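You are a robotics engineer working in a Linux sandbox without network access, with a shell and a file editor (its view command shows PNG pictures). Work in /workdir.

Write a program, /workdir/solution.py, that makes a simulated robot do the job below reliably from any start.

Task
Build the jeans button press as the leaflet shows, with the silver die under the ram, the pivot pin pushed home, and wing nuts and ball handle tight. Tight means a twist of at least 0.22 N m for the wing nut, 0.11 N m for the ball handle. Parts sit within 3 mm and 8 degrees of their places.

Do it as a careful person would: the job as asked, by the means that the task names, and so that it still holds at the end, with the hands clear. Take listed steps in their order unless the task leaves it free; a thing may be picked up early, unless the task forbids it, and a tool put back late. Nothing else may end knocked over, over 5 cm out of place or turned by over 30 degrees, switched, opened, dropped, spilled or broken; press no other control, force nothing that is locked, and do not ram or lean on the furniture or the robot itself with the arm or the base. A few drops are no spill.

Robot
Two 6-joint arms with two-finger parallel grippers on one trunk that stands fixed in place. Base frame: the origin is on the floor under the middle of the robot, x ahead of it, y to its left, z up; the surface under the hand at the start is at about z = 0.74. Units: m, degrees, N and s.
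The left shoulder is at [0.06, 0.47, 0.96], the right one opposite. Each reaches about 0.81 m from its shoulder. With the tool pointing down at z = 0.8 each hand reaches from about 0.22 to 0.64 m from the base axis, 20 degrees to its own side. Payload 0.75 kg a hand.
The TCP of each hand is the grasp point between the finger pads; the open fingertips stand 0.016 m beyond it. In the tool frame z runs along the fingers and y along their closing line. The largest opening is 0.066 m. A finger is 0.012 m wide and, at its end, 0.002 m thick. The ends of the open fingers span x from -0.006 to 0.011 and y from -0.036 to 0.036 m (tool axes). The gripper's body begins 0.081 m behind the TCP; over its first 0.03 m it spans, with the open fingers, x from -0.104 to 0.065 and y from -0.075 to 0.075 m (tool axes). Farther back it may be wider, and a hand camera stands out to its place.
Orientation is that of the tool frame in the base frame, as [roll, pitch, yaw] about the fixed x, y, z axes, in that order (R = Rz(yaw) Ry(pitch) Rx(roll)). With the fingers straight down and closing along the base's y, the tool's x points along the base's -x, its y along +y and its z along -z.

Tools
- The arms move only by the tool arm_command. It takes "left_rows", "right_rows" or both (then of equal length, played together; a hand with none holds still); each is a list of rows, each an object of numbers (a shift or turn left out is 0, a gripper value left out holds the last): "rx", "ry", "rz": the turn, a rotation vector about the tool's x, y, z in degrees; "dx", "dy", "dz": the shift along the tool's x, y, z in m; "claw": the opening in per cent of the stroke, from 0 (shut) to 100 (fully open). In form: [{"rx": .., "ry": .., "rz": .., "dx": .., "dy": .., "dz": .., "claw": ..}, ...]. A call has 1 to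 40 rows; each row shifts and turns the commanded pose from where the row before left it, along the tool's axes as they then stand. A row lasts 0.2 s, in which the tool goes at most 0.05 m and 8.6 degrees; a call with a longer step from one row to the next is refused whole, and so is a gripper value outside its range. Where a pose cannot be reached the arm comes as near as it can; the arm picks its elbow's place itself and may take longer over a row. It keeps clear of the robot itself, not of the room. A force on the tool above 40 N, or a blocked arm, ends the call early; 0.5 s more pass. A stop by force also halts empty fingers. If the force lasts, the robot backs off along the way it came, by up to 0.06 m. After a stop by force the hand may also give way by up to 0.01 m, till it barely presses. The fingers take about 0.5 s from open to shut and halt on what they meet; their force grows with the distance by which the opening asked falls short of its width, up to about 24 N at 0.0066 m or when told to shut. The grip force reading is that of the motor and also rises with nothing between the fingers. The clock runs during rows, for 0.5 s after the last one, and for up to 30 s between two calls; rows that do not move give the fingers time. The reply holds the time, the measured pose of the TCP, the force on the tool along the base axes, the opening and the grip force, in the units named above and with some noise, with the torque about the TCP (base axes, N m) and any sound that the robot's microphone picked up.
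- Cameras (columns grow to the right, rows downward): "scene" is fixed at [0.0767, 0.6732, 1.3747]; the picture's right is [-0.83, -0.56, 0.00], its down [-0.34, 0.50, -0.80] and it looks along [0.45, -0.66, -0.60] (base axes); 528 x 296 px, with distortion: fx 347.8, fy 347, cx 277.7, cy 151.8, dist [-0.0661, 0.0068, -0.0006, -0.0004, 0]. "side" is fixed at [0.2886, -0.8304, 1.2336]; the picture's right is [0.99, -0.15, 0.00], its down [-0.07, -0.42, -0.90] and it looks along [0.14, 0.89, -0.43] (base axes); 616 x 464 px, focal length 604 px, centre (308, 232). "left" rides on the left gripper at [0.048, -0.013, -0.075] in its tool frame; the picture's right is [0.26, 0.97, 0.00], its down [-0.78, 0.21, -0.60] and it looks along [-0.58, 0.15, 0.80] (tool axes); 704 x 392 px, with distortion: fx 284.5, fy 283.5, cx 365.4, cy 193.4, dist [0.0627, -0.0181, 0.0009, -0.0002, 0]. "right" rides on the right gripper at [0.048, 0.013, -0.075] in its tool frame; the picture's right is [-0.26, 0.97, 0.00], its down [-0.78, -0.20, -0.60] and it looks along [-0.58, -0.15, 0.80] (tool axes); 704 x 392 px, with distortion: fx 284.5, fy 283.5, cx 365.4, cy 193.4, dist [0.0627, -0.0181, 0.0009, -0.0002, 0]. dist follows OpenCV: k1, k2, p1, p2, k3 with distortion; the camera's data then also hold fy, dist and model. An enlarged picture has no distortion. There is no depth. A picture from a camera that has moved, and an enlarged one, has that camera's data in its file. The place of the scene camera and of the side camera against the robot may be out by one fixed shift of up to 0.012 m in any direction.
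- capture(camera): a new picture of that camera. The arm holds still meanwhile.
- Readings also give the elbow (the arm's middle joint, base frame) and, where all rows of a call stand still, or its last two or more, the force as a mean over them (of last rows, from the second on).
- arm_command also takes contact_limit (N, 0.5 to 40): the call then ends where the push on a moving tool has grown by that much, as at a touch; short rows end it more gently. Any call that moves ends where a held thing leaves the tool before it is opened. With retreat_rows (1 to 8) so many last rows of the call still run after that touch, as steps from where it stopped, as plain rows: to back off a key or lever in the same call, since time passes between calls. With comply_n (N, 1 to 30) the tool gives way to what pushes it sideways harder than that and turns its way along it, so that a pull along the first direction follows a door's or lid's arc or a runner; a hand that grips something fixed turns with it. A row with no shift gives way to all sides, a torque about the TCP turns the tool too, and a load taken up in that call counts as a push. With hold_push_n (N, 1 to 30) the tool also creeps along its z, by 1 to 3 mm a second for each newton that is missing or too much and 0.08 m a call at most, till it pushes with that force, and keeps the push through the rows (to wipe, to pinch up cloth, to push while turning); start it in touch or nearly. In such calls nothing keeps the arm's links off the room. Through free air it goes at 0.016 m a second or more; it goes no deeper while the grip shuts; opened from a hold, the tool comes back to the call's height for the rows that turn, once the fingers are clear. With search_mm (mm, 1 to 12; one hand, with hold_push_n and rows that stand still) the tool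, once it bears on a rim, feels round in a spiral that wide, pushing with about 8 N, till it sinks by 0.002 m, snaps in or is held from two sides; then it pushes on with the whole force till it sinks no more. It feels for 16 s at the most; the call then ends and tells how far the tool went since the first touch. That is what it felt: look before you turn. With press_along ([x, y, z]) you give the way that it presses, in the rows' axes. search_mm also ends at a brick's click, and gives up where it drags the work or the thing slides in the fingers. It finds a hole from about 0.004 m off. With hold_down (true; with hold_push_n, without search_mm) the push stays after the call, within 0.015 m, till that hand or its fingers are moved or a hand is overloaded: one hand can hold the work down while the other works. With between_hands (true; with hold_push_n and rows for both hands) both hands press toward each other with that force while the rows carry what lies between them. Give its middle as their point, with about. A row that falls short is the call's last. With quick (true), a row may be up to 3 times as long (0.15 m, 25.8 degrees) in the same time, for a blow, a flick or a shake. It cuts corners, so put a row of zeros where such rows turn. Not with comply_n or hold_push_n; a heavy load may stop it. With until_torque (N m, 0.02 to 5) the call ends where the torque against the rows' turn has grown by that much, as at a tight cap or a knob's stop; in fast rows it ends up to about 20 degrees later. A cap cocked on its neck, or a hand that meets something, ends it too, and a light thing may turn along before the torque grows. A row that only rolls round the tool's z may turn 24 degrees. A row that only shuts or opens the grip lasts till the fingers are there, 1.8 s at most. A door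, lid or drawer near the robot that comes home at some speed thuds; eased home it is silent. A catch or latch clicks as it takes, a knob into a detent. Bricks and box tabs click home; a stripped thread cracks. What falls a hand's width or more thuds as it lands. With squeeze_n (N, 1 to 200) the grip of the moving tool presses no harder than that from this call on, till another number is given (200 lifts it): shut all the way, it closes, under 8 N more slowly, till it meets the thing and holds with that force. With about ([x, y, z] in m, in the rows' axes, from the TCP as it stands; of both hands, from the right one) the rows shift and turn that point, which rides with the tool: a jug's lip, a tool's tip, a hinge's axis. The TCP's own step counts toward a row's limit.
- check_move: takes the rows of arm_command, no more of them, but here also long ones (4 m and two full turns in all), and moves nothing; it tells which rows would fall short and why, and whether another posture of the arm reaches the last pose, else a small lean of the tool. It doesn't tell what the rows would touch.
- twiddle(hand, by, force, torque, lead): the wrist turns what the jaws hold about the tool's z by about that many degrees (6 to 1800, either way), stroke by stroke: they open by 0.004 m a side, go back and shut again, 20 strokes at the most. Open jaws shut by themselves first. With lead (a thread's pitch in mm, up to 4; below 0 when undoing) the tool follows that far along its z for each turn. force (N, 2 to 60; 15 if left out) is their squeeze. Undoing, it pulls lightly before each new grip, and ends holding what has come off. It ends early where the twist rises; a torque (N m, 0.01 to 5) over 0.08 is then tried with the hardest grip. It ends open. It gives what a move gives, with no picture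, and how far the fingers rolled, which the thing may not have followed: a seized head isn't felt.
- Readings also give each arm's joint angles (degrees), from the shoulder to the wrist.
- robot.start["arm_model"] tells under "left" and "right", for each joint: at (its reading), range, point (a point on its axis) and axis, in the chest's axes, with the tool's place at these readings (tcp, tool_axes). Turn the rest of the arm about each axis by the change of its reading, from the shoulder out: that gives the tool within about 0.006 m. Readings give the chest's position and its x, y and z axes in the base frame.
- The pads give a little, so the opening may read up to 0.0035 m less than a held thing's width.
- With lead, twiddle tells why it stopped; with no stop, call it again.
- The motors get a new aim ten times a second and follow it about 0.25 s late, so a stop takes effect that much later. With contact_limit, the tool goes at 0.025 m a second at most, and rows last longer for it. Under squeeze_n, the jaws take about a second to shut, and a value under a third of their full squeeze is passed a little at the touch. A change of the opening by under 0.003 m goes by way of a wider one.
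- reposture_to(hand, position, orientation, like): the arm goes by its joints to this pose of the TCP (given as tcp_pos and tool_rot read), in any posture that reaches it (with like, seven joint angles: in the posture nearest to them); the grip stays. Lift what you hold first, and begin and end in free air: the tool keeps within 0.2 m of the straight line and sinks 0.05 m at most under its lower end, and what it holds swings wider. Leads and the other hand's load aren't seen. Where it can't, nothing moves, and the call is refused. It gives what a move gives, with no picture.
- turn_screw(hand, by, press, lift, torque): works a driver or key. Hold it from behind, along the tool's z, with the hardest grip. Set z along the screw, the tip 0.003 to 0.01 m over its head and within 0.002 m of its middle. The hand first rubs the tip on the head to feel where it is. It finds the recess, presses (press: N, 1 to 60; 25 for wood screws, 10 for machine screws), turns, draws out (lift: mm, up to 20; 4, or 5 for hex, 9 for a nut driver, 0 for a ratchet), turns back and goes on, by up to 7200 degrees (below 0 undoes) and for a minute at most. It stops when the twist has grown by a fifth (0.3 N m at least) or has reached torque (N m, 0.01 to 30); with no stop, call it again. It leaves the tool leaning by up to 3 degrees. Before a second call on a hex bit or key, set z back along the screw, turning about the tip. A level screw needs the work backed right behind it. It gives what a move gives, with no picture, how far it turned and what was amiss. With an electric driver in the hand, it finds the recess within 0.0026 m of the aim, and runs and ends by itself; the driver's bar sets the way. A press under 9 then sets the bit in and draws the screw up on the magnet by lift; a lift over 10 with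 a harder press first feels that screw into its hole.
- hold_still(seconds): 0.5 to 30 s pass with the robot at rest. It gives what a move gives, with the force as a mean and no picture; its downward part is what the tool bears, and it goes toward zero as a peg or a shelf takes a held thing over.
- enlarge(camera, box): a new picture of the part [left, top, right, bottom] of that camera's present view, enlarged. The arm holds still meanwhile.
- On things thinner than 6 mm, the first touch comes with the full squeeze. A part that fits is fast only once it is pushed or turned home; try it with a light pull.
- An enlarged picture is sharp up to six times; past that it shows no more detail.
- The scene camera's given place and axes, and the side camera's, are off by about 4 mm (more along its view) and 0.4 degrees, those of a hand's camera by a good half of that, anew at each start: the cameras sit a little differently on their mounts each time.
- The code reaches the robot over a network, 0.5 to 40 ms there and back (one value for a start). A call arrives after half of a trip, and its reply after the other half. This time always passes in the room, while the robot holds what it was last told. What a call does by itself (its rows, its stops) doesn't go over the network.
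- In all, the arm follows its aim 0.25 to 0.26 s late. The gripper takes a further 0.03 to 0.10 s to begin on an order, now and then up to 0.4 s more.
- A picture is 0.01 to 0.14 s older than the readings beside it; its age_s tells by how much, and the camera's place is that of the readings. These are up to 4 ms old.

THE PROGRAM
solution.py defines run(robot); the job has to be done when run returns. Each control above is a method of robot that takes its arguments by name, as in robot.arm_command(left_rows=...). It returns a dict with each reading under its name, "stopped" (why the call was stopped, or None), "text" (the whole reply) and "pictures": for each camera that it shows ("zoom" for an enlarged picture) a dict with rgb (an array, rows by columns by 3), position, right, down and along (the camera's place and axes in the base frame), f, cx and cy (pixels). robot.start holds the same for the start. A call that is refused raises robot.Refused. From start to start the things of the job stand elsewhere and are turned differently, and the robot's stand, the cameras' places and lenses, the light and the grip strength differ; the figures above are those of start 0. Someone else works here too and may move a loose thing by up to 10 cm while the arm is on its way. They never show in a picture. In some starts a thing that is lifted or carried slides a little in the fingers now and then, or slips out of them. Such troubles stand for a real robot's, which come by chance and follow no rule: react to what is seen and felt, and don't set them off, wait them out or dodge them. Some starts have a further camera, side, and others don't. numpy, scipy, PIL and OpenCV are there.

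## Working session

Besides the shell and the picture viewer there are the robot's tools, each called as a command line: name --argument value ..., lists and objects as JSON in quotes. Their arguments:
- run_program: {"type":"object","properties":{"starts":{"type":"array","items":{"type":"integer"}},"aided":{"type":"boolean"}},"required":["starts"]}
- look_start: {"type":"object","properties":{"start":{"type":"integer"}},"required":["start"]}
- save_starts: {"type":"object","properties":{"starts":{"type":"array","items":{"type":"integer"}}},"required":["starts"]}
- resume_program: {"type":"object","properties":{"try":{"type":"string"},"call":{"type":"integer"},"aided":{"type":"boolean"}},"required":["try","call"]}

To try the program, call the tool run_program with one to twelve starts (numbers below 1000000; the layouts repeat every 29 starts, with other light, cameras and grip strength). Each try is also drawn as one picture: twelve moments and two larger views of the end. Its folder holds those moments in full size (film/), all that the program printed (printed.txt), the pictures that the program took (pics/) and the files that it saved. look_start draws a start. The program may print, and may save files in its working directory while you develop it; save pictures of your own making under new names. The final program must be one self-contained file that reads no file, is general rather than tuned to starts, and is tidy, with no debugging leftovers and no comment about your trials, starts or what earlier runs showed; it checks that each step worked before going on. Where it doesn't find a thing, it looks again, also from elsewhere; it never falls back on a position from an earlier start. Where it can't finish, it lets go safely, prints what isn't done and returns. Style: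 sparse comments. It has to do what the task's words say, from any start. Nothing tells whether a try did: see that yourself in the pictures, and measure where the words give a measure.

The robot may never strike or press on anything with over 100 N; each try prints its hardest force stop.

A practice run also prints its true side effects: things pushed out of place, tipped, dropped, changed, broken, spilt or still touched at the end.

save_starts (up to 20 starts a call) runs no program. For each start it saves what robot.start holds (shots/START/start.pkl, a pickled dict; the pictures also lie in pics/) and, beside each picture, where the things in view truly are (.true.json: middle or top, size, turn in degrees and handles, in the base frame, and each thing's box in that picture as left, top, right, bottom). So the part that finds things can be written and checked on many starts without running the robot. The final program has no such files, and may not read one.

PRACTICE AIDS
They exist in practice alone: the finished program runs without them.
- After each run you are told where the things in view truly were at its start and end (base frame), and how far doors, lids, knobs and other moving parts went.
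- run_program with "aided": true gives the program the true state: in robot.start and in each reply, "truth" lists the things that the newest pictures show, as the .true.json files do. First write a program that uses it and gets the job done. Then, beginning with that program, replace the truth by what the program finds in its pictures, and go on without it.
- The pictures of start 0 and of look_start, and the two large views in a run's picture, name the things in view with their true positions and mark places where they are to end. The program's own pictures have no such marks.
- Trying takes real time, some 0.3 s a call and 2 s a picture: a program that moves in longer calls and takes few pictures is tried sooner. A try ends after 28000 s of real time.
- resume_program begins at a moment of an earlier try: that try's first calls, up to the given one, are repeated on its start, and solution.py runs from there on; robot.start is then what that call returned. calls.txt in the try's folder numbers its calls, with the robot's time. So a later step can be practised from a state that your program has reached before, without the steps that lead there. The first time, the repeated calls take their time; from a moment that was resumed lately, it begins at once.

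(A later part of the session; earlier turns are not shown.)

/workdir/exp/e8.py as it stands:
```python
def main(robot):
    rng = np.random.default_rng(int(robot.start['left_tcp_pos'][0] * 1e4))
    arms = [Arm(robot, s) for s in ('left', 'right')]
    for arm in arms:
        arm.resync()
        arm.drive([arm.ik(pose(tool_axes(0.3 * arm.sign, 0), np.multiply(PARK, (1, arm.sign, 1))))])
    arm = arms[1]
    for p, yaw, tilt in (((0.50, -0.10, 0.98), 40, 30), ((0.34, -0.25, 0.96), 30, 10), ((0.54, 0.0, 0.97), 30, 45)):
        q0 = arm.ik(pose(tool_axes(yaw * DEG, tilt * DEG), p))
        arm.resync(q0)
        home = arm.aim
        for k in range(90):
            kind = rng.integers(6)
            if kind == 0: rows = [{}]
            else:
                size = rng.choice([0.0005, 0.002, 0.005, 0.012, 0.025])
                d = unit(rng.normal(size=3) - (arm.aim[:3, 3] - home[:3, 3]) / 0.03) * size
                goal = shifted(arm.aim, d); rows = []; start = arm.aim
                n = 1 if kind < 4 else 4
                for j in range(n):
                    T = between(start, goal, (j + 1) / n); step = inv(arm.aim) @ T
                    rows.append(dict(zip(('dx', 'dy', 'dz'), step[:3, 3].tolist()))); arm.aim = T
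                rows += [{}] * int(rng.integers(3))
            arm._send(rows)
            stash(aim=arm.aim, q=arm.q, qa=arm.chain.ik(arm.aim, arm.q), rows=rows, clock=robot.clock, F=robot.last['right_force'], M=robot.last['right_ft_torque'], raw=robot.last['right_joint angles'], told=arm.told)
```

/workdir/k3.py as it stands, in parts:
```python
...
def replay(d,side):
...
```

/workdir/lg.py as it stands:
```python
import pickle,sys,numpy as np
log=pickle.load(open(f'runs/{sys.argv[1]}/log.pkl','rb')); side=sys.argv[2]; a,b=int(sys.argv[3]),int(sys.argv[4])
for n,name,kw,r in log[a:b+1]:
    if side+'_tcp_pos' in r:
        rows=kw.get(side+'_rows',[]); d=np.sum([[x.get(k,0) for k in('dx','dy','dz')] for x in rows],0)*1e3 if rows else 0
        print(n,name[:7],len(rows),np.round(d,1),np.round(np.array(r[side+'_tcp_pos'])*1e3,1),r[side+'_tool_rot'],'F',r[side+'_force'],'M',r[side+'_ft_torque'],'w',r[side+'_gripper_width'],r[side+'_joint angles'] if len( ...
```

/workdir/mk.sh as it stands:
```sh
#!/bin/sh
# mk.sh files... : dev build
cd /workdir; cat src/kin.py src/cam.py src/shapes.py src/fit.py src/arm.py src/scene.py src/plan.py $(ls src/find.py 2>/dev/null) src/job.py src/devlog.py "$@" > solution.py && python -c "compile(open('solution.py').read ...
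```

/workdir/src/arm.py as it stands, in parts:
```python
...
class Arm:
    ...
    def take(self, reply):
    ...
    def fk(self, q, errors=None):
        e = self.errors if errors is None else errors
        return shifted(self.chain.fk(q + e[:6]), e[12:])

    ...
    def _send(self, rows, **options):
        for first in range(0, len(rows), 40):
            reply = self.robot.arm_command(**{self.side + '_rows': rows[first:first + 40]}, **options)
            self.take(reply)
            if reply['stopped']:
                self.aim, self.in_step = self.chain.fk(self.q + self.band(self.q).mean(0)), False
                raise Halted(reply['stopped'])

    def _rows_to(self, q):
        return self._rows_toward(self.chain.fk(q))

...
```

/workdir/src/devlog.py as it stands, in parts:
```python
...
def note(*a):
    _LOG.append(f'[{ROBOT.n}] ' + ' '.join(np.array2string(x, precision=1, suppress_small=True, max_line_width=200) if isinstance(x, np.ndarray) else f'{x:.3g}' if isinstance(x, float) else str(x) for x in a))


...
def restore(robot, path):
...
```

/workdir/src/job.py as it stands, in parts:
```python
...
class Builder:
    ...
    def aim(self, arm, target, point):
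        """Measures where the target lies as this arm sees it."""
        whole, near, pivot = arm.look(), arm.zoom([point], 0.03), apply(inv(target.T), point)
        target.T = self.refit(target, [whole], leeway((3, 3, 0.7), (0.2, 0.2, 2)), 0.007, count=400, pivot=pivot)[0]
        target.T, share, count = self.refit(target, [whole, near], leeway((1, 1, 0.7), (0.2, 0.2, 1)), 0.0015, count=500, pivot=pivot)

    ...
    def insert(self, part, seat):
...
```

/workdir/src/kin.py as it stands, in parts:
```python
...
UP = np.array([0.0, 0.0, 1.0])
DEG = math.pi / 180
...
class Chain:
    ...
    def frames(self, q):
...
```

```bash
cd /workdir && for s in 3 13; do echo "--- $s"; cut -c1-300 runs/016_start$s/notes.txt | grep -v '^  File\|^    ' | head -60; done
```

```text
--- 3
[24] left 12 (0.7588048891208373, -1, 0) [ 0.2 -0.2  0.4 -1.   0.7 -0.4] [-0.9  0.3  1.4 13.7 -8.8 -2.9]
[44] right 12 (0.7593381519950334, -1, 0) [ 0.6 -0.1  0.7 -2.8  1.1  1.4] [-0.4 -0.2 -2.  14.7 -4.8 -0.8]
[44] missing []
[44] checkpoint survey
[44] ===== frame
[44] plan frame right ((28, 0, 132), (0, 1, 0)) 70 1 1.66 True
[44] go right 2 [ 60.9  37.7  93.2 -83.4  62.2 -54.1]
[47]   fit frame [-2.7  1.4 -0.6] [-0.1 -0.4  0.5] 0.762 140
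[48]    reach [0.6 1.2 2.4]
[49]    reach [-0.   1.1  0.1]
[50]    reach [ 0.8  0.6 -1. ]
[59]   width 26.9 of 26 off [0.6 0.1 0.1]
[60] go right 4 [40.2 53.5 54.  82.1 45.3 82.3]
[63]   fit frame [-0.2  2.4 -4.1] [ 3.5 -0.1 -0.1] 0.676 115
[65]   fit base [ 0.2 -2.  -0. ] [-0.  -0.   0.1] 0.896 87
[65]   fit base [ 0.1 -0.2 -0. ] [-0.  0. -0.] 0.892 128
[67]    hover [-1.2 -1.1 -4.3] [-0.5  0.   0.2]
[81]   feed [0. 0.] (-1.1 1.2 8.3) (-0.8 0.5 8.3) (2.3 1.6 5.9) (2.4 -0.6 2.1) (0.4 -1.0 1.6) (0.0 -0.7 1.2) (-1.6 -0.7 1.2) (-1.3 -0.7 1.2) (-0.7 -0.6 1.1) (0.9 -0.2 0.9) (0.7 -0.7 1.5) (0.4 -0.5 1.6) (-0.6 0.2 1.6) (-0.7 0.4 1.1) (-0.8 -0.4 1.2) owed 3.06 turn [-0.9  0.6  0. ]
[85]    hover [0.8 1.2 1.7] [ 0.1 -0.6  0.7]
[86]    hover [1.3 0.4 1.8] [ 0.  -0.2 -0. ]
[98]   feed [-0.3 -0.3] (0.4 -1.3 2.2) (-0.5 -1.5 2.0) (-0.5 -1.4 1.8) (-0.6 -1.3 1.7) (-0.1 -0.9 1.6) (-0.1 -0.9 1.5) (-0.3 -0.9 1.3) (-0.7 -0.7 1.4) (-1.3 0.0 1.1) (-0.6 0.4 0.5) (-0.5 0.5 0.5) (0.2 0.3 0.4) (0.2 0.2 0.6) owed 3.61 turn [-0.2 -0.8 -0.2]
[99]    >> arm_command stopped in row 5 (right hand): the arm was blocked; the commanded pose is now the measured one stops so far: 1 | stopped in row 5 (right hand): the arm was blocked; the commanded pose is now the measured one
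[99] Traceback (most recent call last):
<run_path>.Halted: stopped in row 5 (right hand): the arm was blocked; the commanded pose is now the measured one

[99] cpu 6.85 clock 140
--- 13
[24] left 10 (0.733912873333276, 0, 0) [ 1.2 -0.1 -0.4 -4.  -0.8  0.6] [-1.5  2.2  0.3  4.1  2.3 -1.5]
[44] right 11 (0.6937524567620166, 0, 0) [-0.3 -0.1  0.1  0.6 -0.4 -3. ] [ 1.5  1.5  0.2  7.9 -0.1 -0. ]
[44] missing []
[44] checkpoint survey
[44] ===== frame
[44] plan frame right ((28, 0, 132), (0, 1, 0)) 10 1 0.0962 True
[44] go right 1 [ 2.5 37.4 56.7  9.4 85.7 96.5]
[47]   fit frame [ 0.1 -0.1  0.2] [ 0.1 -0.1  0.2] 0.722 117
[48]    reach [-0.6 -2.1  2. ]
[49]    reach [-0.6 -2.7  3.9]
[51]    reach [-2.6  0.1  0. ]
[53]   width 26.7 of 26 off [ 0.   0.3 -0.3]
[54] go right 2 [ 33.   34.   64.4   8.   76.7 124.1]
[55]    >> arm_command stopped in row 8 (right hand): the arm was blocked; the commanded pose is now the measured one stops so far: 1 | stopped in row 8 (right hand): the arm was blocked; the commanded pose is now the measured one
[55] Traceback (most recent call last):
<run_path>.Halted: stopped in row 8 (right hand): the arm was blocked; the commanded pose is now the measured one

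[55] cpu 5.29 clock 85.6
```

```bash
cd /workdir && python k3.py 016_start0 right 121 143 | cut -c1-170; echo; python k3.py 016_start13 right 51 56| cut -c1-170; python lg.py 016_start13 right 53 55 j | cut -c1-250;  python k3.py 016_start3 right 94 99| cut -c1-170; python - <<'EOF'
import pickle,numpy as np
for r,n in (('016_start13',55),('016_start3',99)):
    log=pickle.load(open(f'/workdir/runs/{r}/log.pkl','rb'))
    for x in log[n][2]['right_rows'][:10]: print({k:round(v*(1e3 if k[0]=='d' else 1),1) for k,v in x.items()})
EOF
python ov.py 016_start2:47,56 016_start3:63 016_start0:122
```

```text
121 27 dq [-22.29  -0.21  -1.16  -1.15   2.18   8.41] lag [ 0.17 -0.52 -0.4   0.   -0.14  0.08] F [-4.2, -3.1, 0.5] [-177.5, -11.4, 57.7]
125 5 dq [ 0.14 -1.42  3.55 -0.01 -4.89 -0.03] lag [ 0.17 -2.48 -0.19  0.11 -0.13 -0.2 ] F [4.9, 4.1, -1.8] [-178.8, -13.9, 57.6]
126 2 dq [ 0.05 -0.04  0.14 -0.04 -0.36  0.03] lag [ 0.17 -2.29  0.08  0.2  -0.33 -0.27] F [4.5, 2.2, -1.7] [-179.0, -14.1, 57.6]
127 2 dq [ 0.   -0.02  0.19  0.02 -0.42 -0.12] lag [ 0.19 -2.14  0.17  0.21 -0.31 -0.21] F [4.0, 3.0, -0.7] [-179.1, -14.4, 57.7]
128 2 dq [-0.    0.02  0.19  0.   -0.27 -0.01] lag [ 0.19 -2.13  0.25  0.25 -0.33 -0.25] F [3.3, 2.3, 0.6] [-179.1, -14.4, 57.7]
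129 2 dq [ 0.02 -0.05  0.29  0.02 -0.34 -0.06] lag [ 0.17 -2.    0.24  0.28 -0.34 -0.25] F [4.0, 3.0, -0.5] [-179.2, -14.5, 57.7]
130 2 dq [-0.    0.02  0.2   0.07 -0.58 -0.04] lag [ 0.16 -1.85  0.33  0.27 -0.22 -0.33] F [2.9, 2.3, 0.0] [-179.3, -14.8, 57.7]
131 2 dq [ 0.01 -0.    0.1   0.   -0.1  -0.  ] lag [ 0.13 -1.91  0.43  0.29 -0.25 -0.37] F [3.5, 1.6, -0.4] [-179.3, -14.8, 57.7]
132 2 dq [-0.   -0.03  0.13  0.03 -0.21 -0.02] lag [ 0.11 -1.84  0.57  0.31 -0.35 -0.44] F [3.2, 2.0, 0.3] [-179.3, -15.0, 57.7]
133 2 dq [ 0.07 -0.    0.74  0.01 -0.52 -0.01] lag [ 0.01 -1.81  0.1   0.35 -0.12 -0.53] F [3.8, 3.1, -1.1] [-179.3, -14.7, 57.6]
134 2 dq [-0.03 -0.01  0.23  0.18 -0.68 -0.38] lag [-0.04 -1.44  0.17  0.29 -0.08 -0.37] F [2.4, 1.4, 3.0] [-179.4, -15.2, 57.9]
135 2 dq [-0.02  0.01 -0.01  0.1  -0.21 -0.19] lag [-0.11 -1.27  0.38  0.27 -0.23 -0.36] F [2.0, 1.5, -0.1] [-179.5, -15.4, 58.0]
136 2 dq [-0.01  0.    0.06 -0.   -0.06 -0.01] lag [-0.19 -1.21  0.39  0.33 -0.3  -0.49] F [1.9, 0.8, 1.8] [-179.5, -15.4, 58.0]
137 2 dq [-0.01  0.01  0.02  0.01 -0.16 -0.06] lag [-0.27 -1.1   0.45  0.38 -0.32 -0.58] F [2.0, 0.7, 0.8] [-179.6, -15.5, 58.0]
138 2 dq [-0.06 -0.    0.16  0.08 -0.25 -0.11] lag [-0.3  -1.1   0.35  0.34 -0.13 -0.57] F [2.0, 2.3, 3.1] [-179.6, -15.6, 58.0]
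139 2 dq [-0.05  0.03  0.38  0.23 -0.8  -0.23] lag [-0.3  -0.94  0.27  0.19  0.2  -0.51] F [4.7, 5.0, 1.4] [-179.6, -16.0, 58.0]
140 2 dq [-0.01  0.    0.09  0.01 -0.15 -0.06] lag [-0.34 -0.86  0.46  0.26 -0.01 -0.58] F [4.0, 4.0, 2.5] [-179.7, -16.1, 58.0]
141 2 dq [ 0.03 -0.04  0.1   0.1  -0.17 -0.22] lag [-0.4  -0.73  0.65  0.23 -0.21 -0.49] F [3.6, 4.1, 2.1] [-179.7, -16.2, 58.2]
142 6 dq [ 0.16 -1.39 -0.15 -0.03  1.1   0.07] lag [ 0.02 -2.66 -0.6  -0.15  0.52  0.18] F [1.8, 0.7, -1.9] [-179.8, -16.7, 58.5]
143 5 dq [-0.    1.94 -2.54 -0.59  3.81  1.04] lag [-0.04 -0.46 -0.83 -0.09  0.29  0.12] F [-4.7, -3.8, 0.5] [-178.6, -13.6, 57.9]

51 4 dq [-0.3  -0.45  2.87  0.32 -3.25 -0.78] lag [-0.2  -2.79  0.03  0.15 -0.32 -0.01] F [7.8, 1.2, -0.4] [-179.0, -9.3, 85.4]
52 2 dq [ 0.27 -0.07  0.35  0.   -0.56  0.16] lag [ 0.14 -2.63 -0.06  0.13 -0.2   0.38] F [7.2, 0.2, -0.2] [-179.3, -9.3, 85.4]
53 1 dq [ 0.02 -0.05  0.12  0.1  -0.21  0.29] lag [ 0.12 -2.58 -0.18  0.03  0.02  0.09] F [9.1, 1.0, -0.9] [-179.4, -9.4, 85.1]
54 8 dq [-0.03 -0.17 -4.11  0.19  4.74  0.37] lag [-0.09 -6.13 -1.01  0.29 -0.18  0.41] F [4.5, 0.5, -10.6] [-178.9, -9.7, 85.4]
55 16 dq [12.01 -0.05 -1.07 -0.74  0.95 11.8 ] lag [17.58 -6.43  5.19 -0.64 -4.95 15.92] F [2.4, -1.6, -5.4] [-177.3, -8.6, 85.8]
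53 arm_com 1 [0. 0. 0.] [ 589.1 -404.2  883.7] [-179.4, -9.4, 85.1] F [9.1, 1.0, -0.9] M [0.19, 0.07, 0.06] w 0.0267 [3.6, 39.9, 0.0, 63.8, 9.7, 75.7, 96.0]
54 arm_com 8 [ 11.7   9.9 -59.9] [ 591.2 -403.1  906.6] [-178.9, -9.7, 85.4] F [4.5, 0.5, -10.6] M [-0.12, -0.08, -0.02] w 0.0267 [3.6, 39.8, 0.0, 59.7, 9.9, 80.4, 96.4]
55 arm_com 16 [ 233.8 -119.9   64.3] [ 567.5 -296.   912.2] [-177.3, -8.6, 85.8] F [2.4, -1.6, -5.4] M [-0.15, 0.08, -0.01] w 0.0267 [15.6, 39.7, 0.0, 58.7, 9.2, 81.4, 108.2]
94 2 dq [-0.02  0.3  -0.49 -0.11  0.06  0.32] lag [-0.33 -1.34 -0.8   0.36  0.14 -0.11] F [-8.2, -6.9, -3.0] [-179.6, -69.3, 88.3]
95 2 dq [-0.06  0.06 -0.09 -0.19  0.09  0.08] lag [-0.35 -1.6  -0.75  0.32  0.18  0.11] F [-5.4, -3.7, -4.1] [-179.6, -69.2, 88.5]
96 2 dq [ 0.    0.01 -0.05 -0.08 -0.01  0.11] lag [-0.36 -1.76 -0.72  0.26  0.24  0.22] F [-0.8, -0.3, -3.3] [-179.6, -69.2, 88.4]
97 2 dq [-0.04 -0.01 -0.05 -0.2   0.12  0.28] lag [-0.32 -1.88 -0.74  0.28  0.17  0.18] F [-6.0, -2.2, -3.1] [-179.2, -69.1, 88.1]
98 2 dq [ 0.01 -0.   -0.06 -0.1  -0.1   0.44] lag [ 0.29 -2.29 -0.59  0.1  -0.24  0.36] F [-0.2, -2.3, -2.4] [-178.4, -69.0, 87.1]
99 5 dq [-0.02 -0.02 -0.09 -0.32  0.05  1.08] lag [-0.01 -8.01 -1.2   0.19  0.43  0.9 ] F [0.6, 0.1, -1.5] [-176.4, -68.8, 85.0]
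{'dx': 2.3, 'dy': -0.1, 'dz': 5.4, 'rx': 0.6, 'ry': 0.3, 'rz': -0.5}
{'dx': 24.9, 'dy': -5.6, 'dz': -2.0, 'rx': 0.0, 'ry': 0.1, 'rz': -0.2}
{'dx': 24.6, 'dy': -6.6, 'dz': -2.1, 'rx': 0.1, 'ry': 0.2, 'rz': -0.2}
{'dx': 24.2, 'dy': -7.7, 'dz': -2.2, 'rx': 0.1, 'ry': 0.2, 'rz': -0.2}
{'dx': 23.8, 'dy': -8.7, 'dz': -2.3, 'rx': 0.1, 'ry': 0.2, 'rz': -0.1}
{'dx': 23.4, 'dy': -9.8, 'dz': -2.4, 'rx': 0.1, 'ry': 0.2, 'rz': -0.1}
{'dx': 22.9, 'dy': -10.8, 'dz': -2.5, 'rx': 0.1, 'ry': 0.2, 'rz': -0.1}
{'dx': 22.3, 'dy': -11.7, 'dz': -2.6, 'rx': 0.1, 'ry': 0.3, 'rz': -0.1}
{'dx': 21.7, 'dy': -12.7, 'dz': -2.7, 'rx': 0.1, 'ry': 0.3, 'rz': -0.1}
{'dx': 21.1, 'dy': -13.6, 'dz': -2.7, 'rx': 0.1, 'ry': 0.3, 'rz': -0.1}
{'dx': 28.8, 'dy': 0.7, 'dz': -11.7, 'rx': -0.6, 'ry': 2.0, 'rz': -1.5}
{'dx': 29.1, 'dy': 1.6, 'dz': -10.6, 'rx': -0.6, 'ry': 2.0, 'rz': -1.5}
{'dx': 5.6, 'dy': -0.2, 'dz': -2.0, 'rx': 0.0, 'ry': 0.0, 'rz': -0.0}
{'dx': 5.6, 'dy': -0.3, 'dz': -2.0, 'rx': 0.0, 'ry': 0.0, 'rz': -0.0}
{}
```

View /workdir/tmp/ov.png

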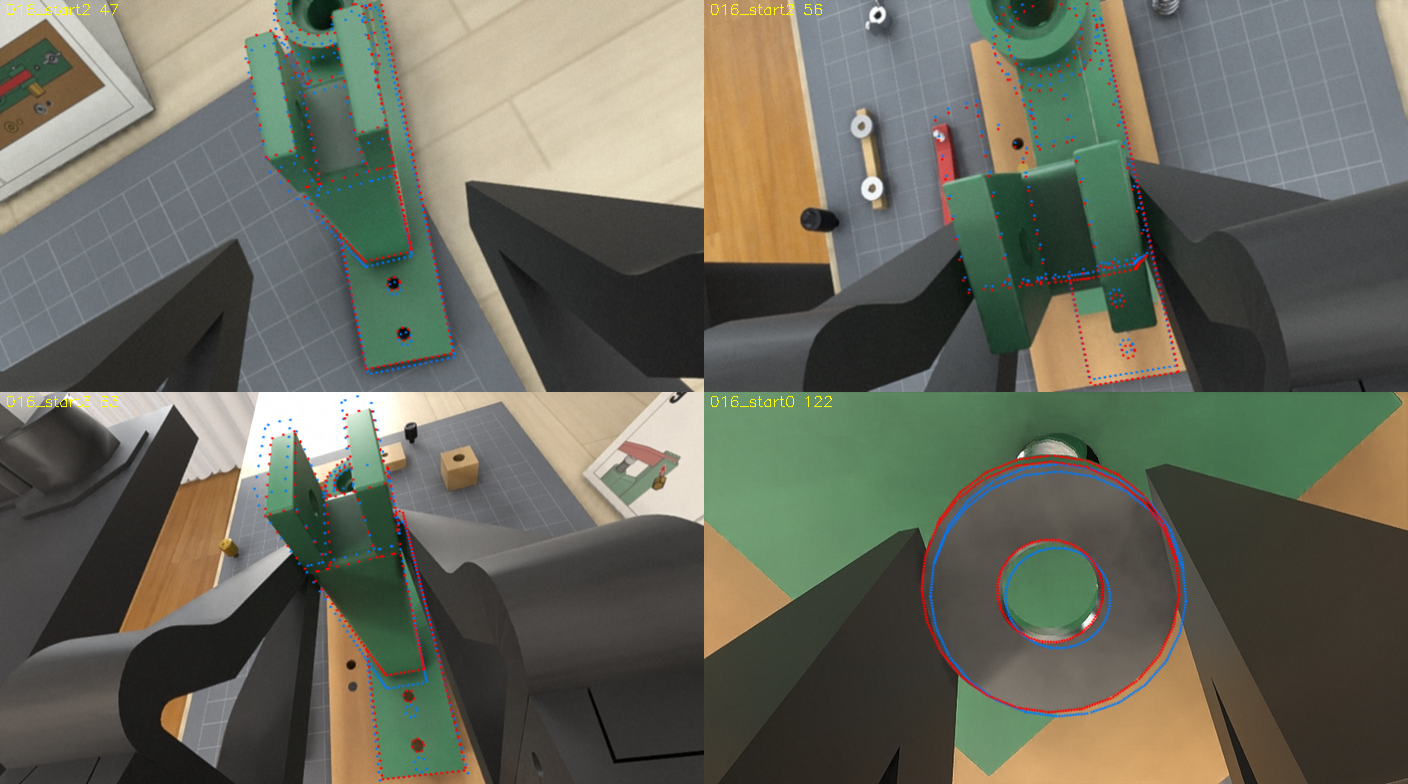

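```bash
cd /workdir && cat > k5.py <<'EOF'
from k3 import *
for run in sys.argv[1:]:
    a,res=replay('runs/'+run,'right'); print(run)
    for n,name,k,q,dq,lag,r,T in res:
        if k and .0255<r['right_gripper_width']<.028 and (lag[1]<-3*DEG or k>4):
            Tt,axes,pts=a.chain.frames(q); F=np.array(r['right_force']);M=np.array(r['right_ft_torque'])
            tau=np.cross(axes,Tt[:3,3]-pts)@F+axes@M; out=np.cross(axes[1],UP)
            if k>2: print(n,k,'q1 %.1f dq1 %.2f lag %.2f tau %.1f'%(np.degrees(q[1]),np.degrees(dq[1]),np.degrees(lag[1]),tau[1]),'elbow dq %.2f lag %.2f tau %.1f'%(np.degrees(dq[2]),np.degrees(lag[2]),tau[2]),'r',(np.array([pts[2],pts[3],Tt[:3,3]])-pts[0])@out,'z %.3f'%Tt[2,3],F)
EOF
python k5.py 015_start0 015_start2 016_start0 016_start2 016_start3 016_start13
```

```text
015_start0
54 8 q1 34.6 dq1 -1.43 lag -3.73 tau 3.6 elbow dq -2.36 lag -0.72 tau 1.7 r [0.22 0.5  0.44] z 0.903 [-0.2 -0.2 -8.7]
55 37 q1 38.4 dq1 3.78 lag -1.04 tau 3.2 elbow dq -11.54 lag -1.04 tau 1.9 r [0.23 0.53 0.59] z 0.937 [ 0.6  0.  -5. ]
59 4 q1 38.4 dq1 -0.02 lag -3.84 tau 4.3 elbow dq 2.05 lag -0.80 tau 1.0 r [0.23 0.53 0.59] z 0.927 [ 6.4  4.9 -7.5]
71 4 q1 37.7 dq1 -0.08 lag -4.08 tau 5.5 elbow dq -0.65 lag -0.88 tau 3.5 r [0.23 0.52 0.59] z 0.931 [-0.9  0.3 -9.5]
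85 4 q1 38.3 dq1 -0.09 lag -4.19 tau 5.0 elbow dq -1.02 lag -0.60 tau 3.1 r [0.23 0.53 0.59] z 0.934 [-0.2 -0.7 -8.4]
86 4 q1 38.3 dq1 -0.03 lag -4.14 tau 4.1 elbow dq 0.01 lag 0.20 tau 1.0 r [0.23 0.53 0.59] z 0.933 [ 6.   4.6 -7.1]
99 4 q1 37.4 dq1 -0.11 lag -4.30 tau 5.4 elbow dq -0.83 lag -0.56 tau 3.3 r [0.23 0.52 0.59] z 0.933 [-0.1 -0.6 -9.2]
117 4 q1 38.5 dq1 -0.11 lag -4.37 tau 5.8 elbow dq -0.24 lag -1.10 tau 3.6 r [0.23 0.53 0.59] z 0.930 [-0.5  0.1 -9.9]
118 4 q1 38.5 dq1 -0.05 lag -4.28 tau 5.3 elbow dq -0.17 lag -0.73 tau 2.6 r [0.23 0.53 0.59] z 0.930 [ 2.9  1.4 -8.9]
135 4 q1 37.9 dq1 -0.08 lag -4.50 tau 4.7 elbow dq -1.00 lag -0.50 tau 2.2 r [0.23 0.53 0.59] z 0.944 [ 2.8  1.8 -7.9]
136 7 q1 38.5 dq1 0.57 lag -1.75 tau 2.1 elbow dq 1.91 lag 0.61 tau 0.9 r [0.23 0.53 0.59] z 0.928 [ 1.8  1.1 -3.4]
140 4 q1 38.4 dq1 -0.14 lag -4.58 tau 5.7 elbow dq -0.48 lag -0.89 tau 3.2 r [0.23 0.53 0.59] z 0.931 [ 0.7  1.1 -9.7]
141 4 q1 38.0 dq1 -0.39 lag -4.41 tau 4.0 elbow dq 0.74 lag -0.25 tau 0.7 r [0.23 0.52 0.59] z 0.929 [ 7.7  4.1 -7. ]
148 4 q1 37.3 dq1 -0.12 lag -4.68 tau 5.2 elbow dq -0.70 lag -0.67 tau 2.5 r [0.23 0.52 0.59] z 0.932 [ 2.4  1.8 -9. ]
015_start2
51 8 q1 24.5 dq1 -2.15 lag -4.03 tau 5.3 elbow dq -1.83 lag -0.96 tau 3.4 r [0.18 0.44 0.53] z 0.907 [ 0.2  0.2 -9.9]
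52 40 q1 16.2 dq1 -8.25 lag -4.33 tau 6.2 elbow dq -32.65 lag -0.96 tau 4.5 r [0.14 0.44 0.58] z 1.166 [ 0.7  0.8 -9.8]
53 20 q1 43.0 dq1 26.83 lag -1.42 tau 4.1 elbow dq -4.69 lag -0.29 tau 2.9 r [0.25 0.54 0.63] z 0.925 [-1.5 -0.7 -6.2]
57 5 q1 44.2 dq1 1.12 lag -1.40 tau 3.0 elbow dq -1.64 lag -1.01 tau 2.6 r [0.25 0.55 0.63] z 0.918 [-3.4 -2.2 -4.2]
74 4 q1 44.1 dq1 -0.07 lag -4.43 tau 6.3 elbow dq -0.36 lag -1.20 tau 3.8 r [0.25 0.55 0.63] z 0.921 [ -0.7   0.1 -10. ]
75 4 q1 44.1 dq1 -0.05 lag -4.63 tau 4.7 elbow dq 0.33 lag -0.38 tau 1.4 r [0.25 0.55 0.63] z 0.918 [ 6.1  4.7 -7.8]
81 4 q1 43.7 dq1 -0.08 lag -4.73 tau 6.0 elbow dq -0.51 lag -1.01 tau 3.3 r [0.25 0.55 0.63] z 0.922 [ 1.1  1.  -9.7]
82 4 q1 43.7 dq1 -0.03 lag -4.65 tau 6.1 elbow dq -0.11 lag -1.03 tau 3.7 r [0.25 0.55 0.63] z 0.920 [-0.3 -0.1 -9.7]
99 4 q1 42.9 dq1 -0.12 lag -4.80 tau 6.2 elbow dq -0.17 lag -1.47 tau 3.7 r [0.25 0.54 0.62] z 0.931 [  0.2   0.4 -10. ]
100 6 q1 43.6 dq1 0.67 lag -1.18 tau 3.2 elbow dq 0.90 lag -0.69 tau 2.4 r [0.25 0.54 0.62] z 0.920 [-1.3 -2.1 -4.7]
107 5 q1 43.9 dq1 -0.06 lag -5.08 tau 5.8 elbow dq -0.26 lag -1.35 tau 3.2 r [0.25 0.55 0.62] z 0.920 [ 1.2  0.9 -9.4]
108 5 q1 43.7 dq1 -0.12 lag -5.11 tau 5.1 elbow dq -0.06 lag -1.21 tau 2.4 r [0.25 0.55 0.63] z 0.920 [ 3.2  1.4 -8.4]
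125 4 q1 43.1 dq1 -0.04 lag -5.32 tau 6.2 elbow dq -0.11 lag -1.63 tau 3.2 r [0.25 0.54 0.62] z 0.928 [  2.5   1.5 -10.1]
126 5 q1 44.1 dq1 0.99 lag -1.52 tau 3.7 elbow dq -0.39 lag -0.75 tau 3.1 r [0.25 0.55 0.63] z 0.920 [-3.2 -3.1 -5.4]
016_start0
54 8 q1 32.7 dq1 -2.69 lag -3.75 tau 4.0 elbow dq -2.54 lag -0.64 tau 1.8 r [0.21 0.5  0.44] z 0.914 [ 0.7  0.5 -9.7]
55 36 q1 38.0 dq1 5.32 lag -1.33 tau 4.7 elbow dq -12.95 lag -0.43 tau 4.2 r [0.23 0.53 0.59] z 0.943 [-5.5 -3.  -7.8]
59 5 q1 38.7 dq1 0.64 lag -1.45 tau 3.1 elbow dq 0.59 lag -0.05 tau 2.0 r [0.23 0.53 0.59] z 0.934 [-0.3 -0.5 -5. ]
016_start2
53 9 q1 23.0 dq1 -3.94 lag -4.08 tau 4.8 elbow dq -2.33 lag -0.87 tau 3.2 r [0.17 0.44 0.53] z 0.924 [ 0.1  0.5 -8.9]
54 40 q1 30.5 dq1 7.48 lag -1.34 tau 5.5 elbow dq -40.81 lag -0.95 tau 5.3 r [0.2  0.5  0.61] z 1.051 [-6.8 -4.3 -9.9]
55 20 q1 42.0 dq1 11.56 lag -0.90 tau 2.5 elbow dq 5.73 lag -1.04 tau 1.2 r [0.25 0.54 0.62] z 0.924 [ 1.4  1.2 -3.7]
75 4 q1 43.5 dq1 -0.11 lag -5.85 tau 6.2 elbow dq -1.37 lag -0.70 tau 3.2 r [0.25 0.54 0.63] z 0.926 [ 2.3  2.1 -9.8]
76 4 q1 43.5 dq1 -0.01 lag -5.92 tau 5.2 elbow dq 0.96 lag 0.18 tau 0.9 r [0.25 0.54 0.63] z 0.922 [10.1  7.  -8.7]
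84 4 q1 43.1 dq1 -0.11 lag -6.16 tau 7.0 elbow dq -0.99 lag -0.97 tau 3.6 r [0.25 0.54 0.63] z 0.923 [  2.5   2.3 -11.2]
85 3 q1 43.1 dq1 -0.06 lag -6.21 tau 7.0 elbow dq -0.09 lag -1.04 tau 3.4 r [0.25 0.54 0.63] z 0.924 [  3.    3.3 -11.3]
016_start3
60 8 q1 37.6 dq1 -4.35 lag -4.12 tau 5.5 elbow dq -0.68 lag -0.92 tau 3.2 r [0.23 0.48 0.55] z 0.914 [ 0.1  0.3 -9.8]
61 40 q1 36.8 dq1 -0.75 lag -1.26 tau 4.5 elbow dq -24.17 lag -1.38 tau 4.4 r [0.23 0.52 0.62] z 0.949 [-5.3 -4.6 -6.8]
62 25 q1 53.2 dq1 16.41 lag -1.27 tau 3.6 elbow dq -8.45 lag -1.03 tau 2.0 r [0.28 0.56 0.69] z 0.938 [ 1.6  0.2 -5. ]
66 5 q1 53.1 dq1 -0.15 lag -5.99 tau 8.1 elbow dq -0.59 lag -1.14 tau 4.4 r [0.28 0.56 0.69] z 0.943 [  2.6   2.2 -11.6]
67 7 q1 53.0 dq1 -0.10 lag -3.50 tau 5.1 elbow dq -1.40 lag -1.34 tau 3.7 r [0.28 0.56 0.69] z 0.940 [-3.4 -2.  -7.2]
82 4 q1 52.7 dq1 -0.12 lag -6.67 tau 7.2 elbow dq -0.60 lag -0.98 tau 3.0 r [0.27 0.56 0.69] z 0.936 [  6.7   7.  -10.7]
83 4 q1 52.6 dq1 -0.09 lag -6.93 tau 8.1 elbow dq -0.38 lag -0.81 tau 3.7 r [0.27 0.56 0.69] z 0.937 [  6.1   5.5 -11.9]
84 4 q1 52.5 dq1 -0.07 lag -7.24 tau 8.2 elbow dq -0.12 lag -0.81 tau 4.4 r [0.27 0.56 0.69] z 0.937 [  3.1   3.  -12. ]
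85 5 q1 53.0 dq1 0.48 lag -1.21 tau 3.8 elbow dq -0.32 lag -1.50 tau 3.3 r [0.28 0.56 0.69] z 0.934 [-5.  -4.7 -5.2]
99 5 q1 54.2 dq1 -0.02 lag -8.01 tau 0.9 elbow dq -0.09 lag -1.20 tau 0.5 r [0.28 0.57 0.69] z 0.933 [ 0.6  0.1 -1.5]
016_start13
54 8 q1 39.7 dq1 -0.17 lag -6.13 tau 5.4 elbow dq -4.11 lag -1.01 tau 2.0 r [0.24 0.53 0.53] z 0.907 [  4.5   0.5 -10.6]
55 16 q1 39.6 dq1 -0.05 lag -6.43 tau 2.9 elbow dq -1.07 lag 5.19 tau 1.3 r [0.24 0.53 0.54] z 0.912 [ 2.4 -1.6 -5.4]
```

View /workdir/runs/016_start2/film.png

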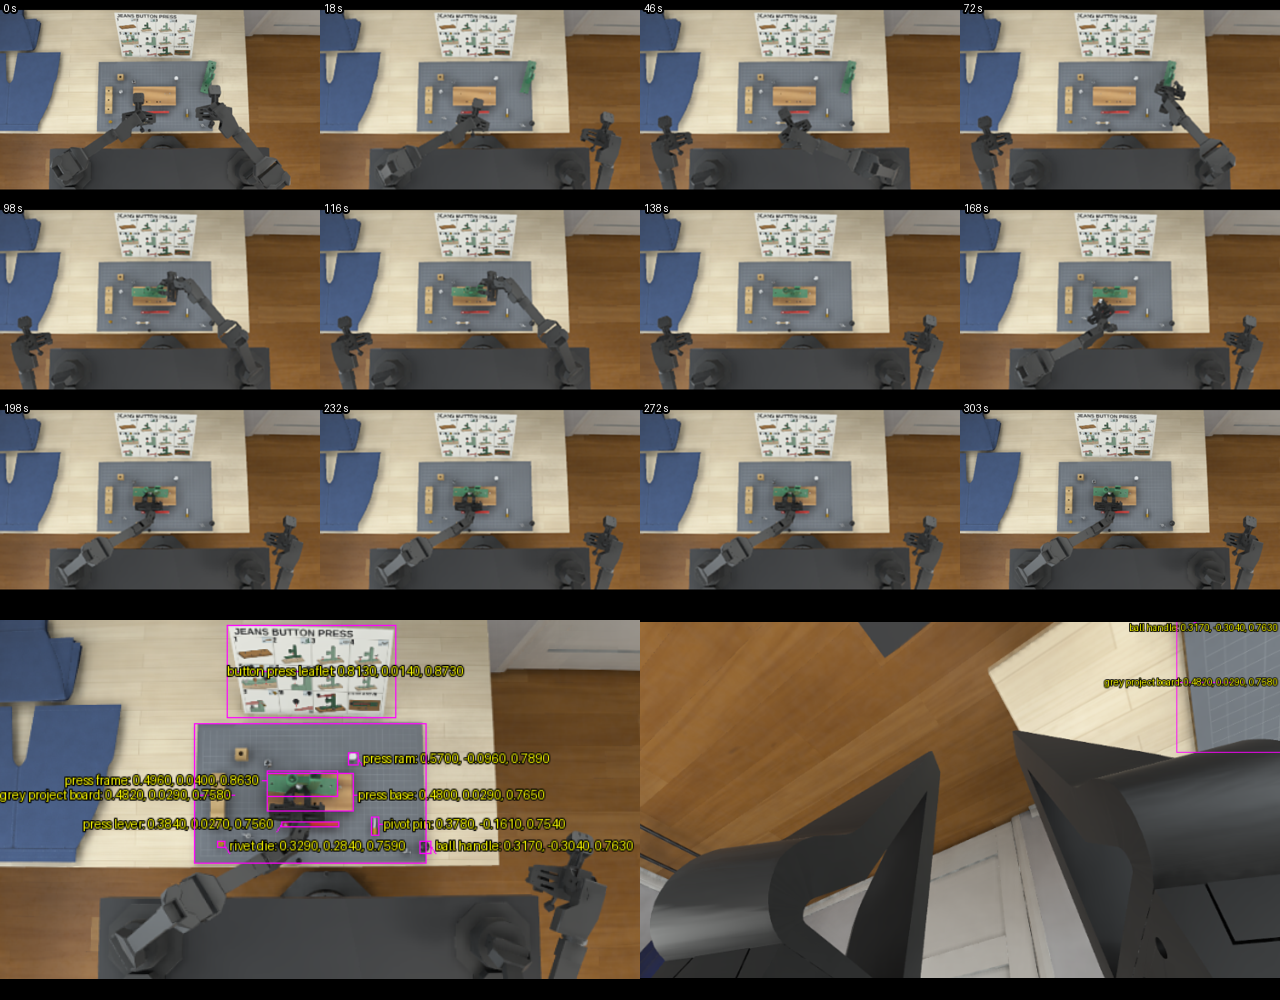

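```bash
cd /workdir && sed -n 50,58p runs/016_start13/calls.txt | cut -c1-150; cat > exp/e14.py <<'EOF'


def main(robot):
    now = robot.start
    S = _pk.load(open('/workdir/runs/016_start13/state_survey.pkl', 'rb'))
    b = restore(robot, '/workdir/runs/016_start13/state_survey.pkl')
    arm = b.arms[1]; arm.take(now)
    def show(tag, qa):
        r = robot.last; T, axes, pts = arm.chain.frames(arm.q)
        tau = np.cross(axes, T[:3, 3] - pts) @ r['right_force'] + axes @ r['right_ft_torque']
        note(tag, 'q', np.degrees(arm.q[:3]), 'lag', np.degrees(qa - arm.q), 'tau', tau, 'z %.3f' % T[2, 3])
    def direct(q):
        arm.aim = arm.chain.fk(q)
        like = np.insert(np.degrees(q) * [-arm.sign, 1, 1, -arm.sign, 1, -arm.sign], 2, 0)
        arm.take(robot.reposture_to(hand='right', position=arm.aim[:3, 3].tolist(), like=like.tolist(), orientation=Rotation.from_matrix(arm.aim[:3, :3]).as_euler('xyz', degrees=True).tolist()))
    q0 = arm.q.copy()
    qa = q0 + np.radians([0, -3, -8, 0, 7, 0]); direct(qa); show('rep', qa)
    for k in range(12):
        qa = qa - np.radians([0, 1, 0, 0, 0, 0])
        try: arm._send(arm._rows_to(qa) + [{}, {}, {}])
        except Halted: show('halt', qa); break
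        show('step', qa)
    qa = q0 + np.radians([0, -15, -8, 0, 22, 0]); direct(qa); show('rep', qa)
    arm._send([{}] * 5); show('still', qa)
    qa = q0 + np.radians([0, -2, -12, 0, 14, 0]); direct(qa); show('rep down', qa)
    arm._send([{}] * 5); show('still', qa)
    qa = q0 + np.radians([0, -14, -12, 0, 14, 0])
    try: arm._send(arm._rows_to(qa) + [{}, {}, {}])
    except Halted: show('halt', qa)
    show('fast', qa)
EOF
./mk.sh exp/e14.py
```

```text
50 76.8 s arm_command
51 78.2 s arm_command
52 79.1 s arm_command
53 80.5 s arm_command
54 82.6 s arm_command
55 85.6 s arm_command
```

resume_program --try "runs/016_start13" --call 54 --aided true

```text
start 13: the program ran to its end; ended at 98 s after 12 calls; force stops 0; side effects: press frame is still touched; press frame does not stay where it was left; picture: runs/017_start13/film.png
truly, at the start (base frame, m): press frame middle [0.591, -0.372, 0.831], turned -92.0 degrees; washer middle [0.322, -0.025, 0.755], turned -90.0 degrees; washer middle [0.322, -0.075, 0.755], turned -90.0 degrees; button die middle [0.396, 0.01, 0.759], turned 26.0 degrees; rivet die middle [0.383, 0.089, 0.759], turned 146.0 degrees; eyelet die middle [0.531, 0.245, 0.753], turned 112.0 degrees; return spring middle [0.581, 0.168, 0.759], turned -15.0 degrees; press ram middle [0.409, 0.267, 0.749], turned -1.0 degrees; press lever middle [0.384, -0.122, 0.756], turned -90.0 degrees; pivot pin middle [0.378, -0.31, 0.754], turned -90.0 degrees; wing nut middle [0.536, 0.116, 0.755], turned 176.0 degrees; wing nut middle [0.3, -0.296, 0.755], turned -42.0 degrees; ball handle middle [0.31, -0.205, 0.763], turned 41.0 degrees; press base middle [0.479, -0.12, 0.765], turned -90.0 degrees; grey project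 board middle [0.482, -0.12, 0.758], turned -90.0 degrees
truly, at the end (base frame, m): press frame middle [0.582, -0.374, 0.912], turned -89.0 degrees; washer middle [0.322, -0.025, 0.755], turned -90.0 degrees; washer middle [0.322, -0.075, 0.755], turned -90.0 degrees; button die middle [0.396, 0.01, 0.759], turned 26.0 degrees; rivet die middle [0.383, 0.089, 0.759], turned 146.0 degrees; eyelet die middle [0.531, 0.245, 0.753], turned 112.0 degrees; return spring middle [0.581, 0.168, 0.759], turned -15.0 degrees; press ram middle [0.409, 0.267, 0.749], turned -1.0 degrees; press lever middle [0.384, -0.122, 0.756], turned -90.0 degrees; pivot pin middle [0.378, -0.31, 0.754], turned -90.0 degrees; wing nut middle [0.536, 0.116, 0.755], turned 176.0 degrees; wing nut middle [0.3, -0.296, 0.755], turned -42.0 degrees; ball handle middle [0.31, -0.205, 0.763], turned 41.0 degrees; press base middle [0.479, -0.12, 0.765], turned -90.0 degrees; grey project board middle [0.482, -0.12, 0.758], turned -90.0 degrees; button press leaflet middle [0.823, -0.074, 0.873], turned -89.0 degrees
```

```bash
cd /workdir && cat runs/017_start13/notes.txt | cut -c1-260
```

```text
[45] rep q [ 3.5 39.7 53.2] lag [ 0.  -3.  -1.5  0.1  0.5 -0. ] tau [ 0.3  4.1  2.7 -0.3  0.4 -0. ] z 0.941
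[46] step q [ 3.5 39.6 52.7] lag [ 0.  -3.9 -1.   0.5  0.  -0. ] tau [ 0.1  4.1  1.1 -0.3 -1.1 -0. ] z 0.943
[47] step q [ 3.6 39.6 52.6] lag [ 0.  -4.9 -0.9  0.4  0.  -0. ] tau [-0.8  5.1  2.3 -0.7 -0.6  0. ] z 0.944
[48] step q [ 3.5 39.5 52.4] lag [ 0.  -5.8 -0.7  0.4 -0.2  0. ] tau [ 0.   4.1  0.7 -0.3 -1.6 -0. ] z 0.946
[49] step q [ 3.5 39.4 52.1] lag [ 0.  -6.7 -0.4  0.4 -0.6 -0. ] tau [-0.5  4.9  1.5 -0.6 -1.3 -0. ] z 0.949
[50] step q [ 3.5 39.4 52. ] lag [ 0.  -7.7 -0.3  0.4 -0.5  0. ] tau [ 0.1  5.7  1.3 -0.3 -1.9 -0. ] z 0.949
[51]    >> arm_command stopped in row 3 (right hand): the arm was blocked; the commanded pose is now the measured one stops so far: 1 | stopped in row 3 (right hand): the arm was blocked; the commanded pose is now the measured one
[51] halt q [ 3.4 39.3 52.2] lag [ 0.1 -8.6 -0.5  0.6 -0.1  0.1] tau [-0.4  3.2  1.5 -0.4 -0.3  0. ] z 0.949
[52]    >> reposture_to stopped (right hand): the arm was blocked; the commanded pose is now the measured one stops so far: 2 | stopped (right hand): the arm was blocked; the commanded pose is now the measured one
[52] rep q [ 3.4 39.3 52.4] lag [  0.1 -14.6  -0.7   0.5   4.2   0.1] tau [-0.   2.6  0.8 -0.3 -0.8 -0. ] z 0.951
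[53]    >> arm_command None stops so far: 2
[53] still q [ 3.4 39.3 52.5] lag [  0.1 -14.6  -0.8   0.5   4.2   0.1] tau [ 0.3  2.9  1.5 -0.2 -0.3 -0. ] z 0.951
[54]    >> reposture_to None stops so far: 2
[54] rep down q [ 3.5 39.4 48.9] lag [ 0.1 -1.6 -1.2  0.5 -0.3  0.1] tau [ 0.6  4.4  3.7 -0.3  1.3 -0. ] z 0.966
[55]    >> arm_command None stops so far: 2
[55] still q [ 3.5 39.4 48.6] lag [ 0.1 -1.7 -0.9  0.5 -0.3  0.1] tau [ 0.2  4.6  3.8 -0.4  1.3  0. ] z 0.968
[56]    >> arm_command stopped in row 4 (right hand): the arm was blocked; the commanded pose is now the measured one stops so far: 3 | stopped in row 4 (right hand): the arm was blocked; the commanded pose is now the measured one
[56] halt q [ 3.5 39.3 49.1] lag [  0.  -13.6  -1.4   0.8   0.4  -0. ] tau [-0.1  2.3  0.9 -0.3 -0.4  0. ] z 0.965
[56] fast q [ 3.5 39.3 49.1] lag [  0.  -13.6  -1.4   0.8   0.4  -0. ] tau [-0.1  2.3  0.9 -0.3 -0.4  0. ] z 0.965
[56] cpu 0.543 clock 97.8
```

```bash
cd /workdir && cat > exp/e15.py <<'EOF'


def main(robot):
    b = Builder(robot); arm = b.arms[1]
    def direct(q):
        arm.aim = arm.chain.fk(q)
        like = np.insert(np.degrees(q) * [-arm.sign, 1, 1, -arm.sign, 1, -arm.sign], 2, 0)
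        arm.take(robot.reposture_to(hand='right', position=arm.aim[:3, 3].tolist(), like=like.tolist(), orientation=Rotation.from_matrix(arm.aim[:3, :3]).as_euler('xyz', degrees=True).tolist()))
    def rows(q): arm._send(arm._rows_to(q) + [{}])
    def f(v): return ' '.join('%5.2f' % x for x in np.degrees(v))
    base = np.radians([20, 35, 68, 15, 55, 20])
    for how in (rows, direct):
        qa = base - np.radians([3, 6, 3, 3, 3, 3]); direct(qa)
        qa = base.copy(); how(qa)
        def step(tag, d):
            nonlocal qa
            q0 = arm.q; qa = qa + np.radians(d); how(qa)
            note(how.__name__[:3], tag, 'dq', f(arm.q - q0), '| lag', f(qa - arm.q))
        step('0', [0] * 6); step('0', [0] * 6)
        for k in range(6): step('band', [0, -1.0 * (-1) ** k, 0, 0, 0, 0])
        for k in range(8): step('sh', [0, .15, 0, 0, 0, 0])
        for k in range(8): step('el', [0, 0, .12, 0, 0, 0])
        for k in range(8): step('w+', [.08, 0, 0, .12, .12, .12])
        for k in range(10): step('w-', [-.08, 0, 0, -.12, -.12, -.12])
EOF
./mk.sh exp/e15.py
```

```text
(no output)
```

run_program --starts '[0]' --aided true

```text
start 0: the program ran to its end; ended at 72 s after 88 calls; force stops 0; side effects: none; picture: runs/018_start0/film.png
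truly, at the start (base frame, m): press frame middle [0.456, -0.292, 0.831], turned 91.0 degrees; washer middle [0.322, 0.075, 0.755], turned -90.0 degrees; washer middle [0.322, 0.025, 0.755], turned -90.0 degrees; button die middle [0.568, 0.231, 0.759], turned 135.0 degrees; rivet die middle [0.408, 0.153, 0.759], turned 6.0 degrees; eyelet die middle [0.286, -0.073, 0.759], turned -98.0 degrees; return spring middle [0.535, 0.317, 0.759], turned 120.0 degrees; press ram middle [0.35, 0.357, 0.783], turned 77.0 degrees; press lever middle [0.614, -0.109, 0.756], turned -105.0 degrees; pivot pin middle [0.378, -0.21, 0.754], turned -90.0 degrees; wing nut middle [0.329, 0.139, 0.755], turned 107.0 degrees; wing nut middle [0.581, 0.037, 0.755], turned 42.0 degrees; ball handle middle [0.613, -0.348, 0.763], turned 122.0 degrees; press base middle [0.479, -0.02, 0.765], turned -90.0 degrees; grey project board middle [0.482, -0.02, 0.758], turned -90.0 degrees
truly, at the end (base frame, m): press frame middle [0.456, -0.292, 0.831], turned 91.0 degrees; washer middle [0.322, 0.075, 0.755], turned -90.0 degrees; washer middle [0.322, 0.025, 0.755], turned -90.0 degrees; button die middle [0.568, 0.231, 0.759], turned 135.0 degrees; rivet die middle [0.408, 0.153, 0.759], turned 6.0 degrees; eyelet die middle [0.286, -0.073, 0.759], turned -98.0 degrees; return spring middle [0.535, 0.317, 0.759], turned 120.0 degrees; press ram middle [0.35, 0.357, 0.783], turned 77.0 degrees; press lever middle [0.614, -0.109, 0.756], turned -105.0 degrees; pivot pin middle [0.378, -0.21, 0.754], turned -90.0 degrees; wing nut middle [0.329, 0.139, 0.755], turned 107.0 degrees; wing nut middle [0.581, 0.037, 0.755], turned 42.0 degrees; ball handle middle [0.613, -0.348, 0.763],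 turned 122.0 degrees; press base middle [0.479, -0.02, 0.765], turned -90.0 degrees; grey project board middle [0.482, -0.02, 0.758], turned -90.0 degrees; button press leaflet middle [0.815, 0.003, 0.873], turned -91.0 degrees
```

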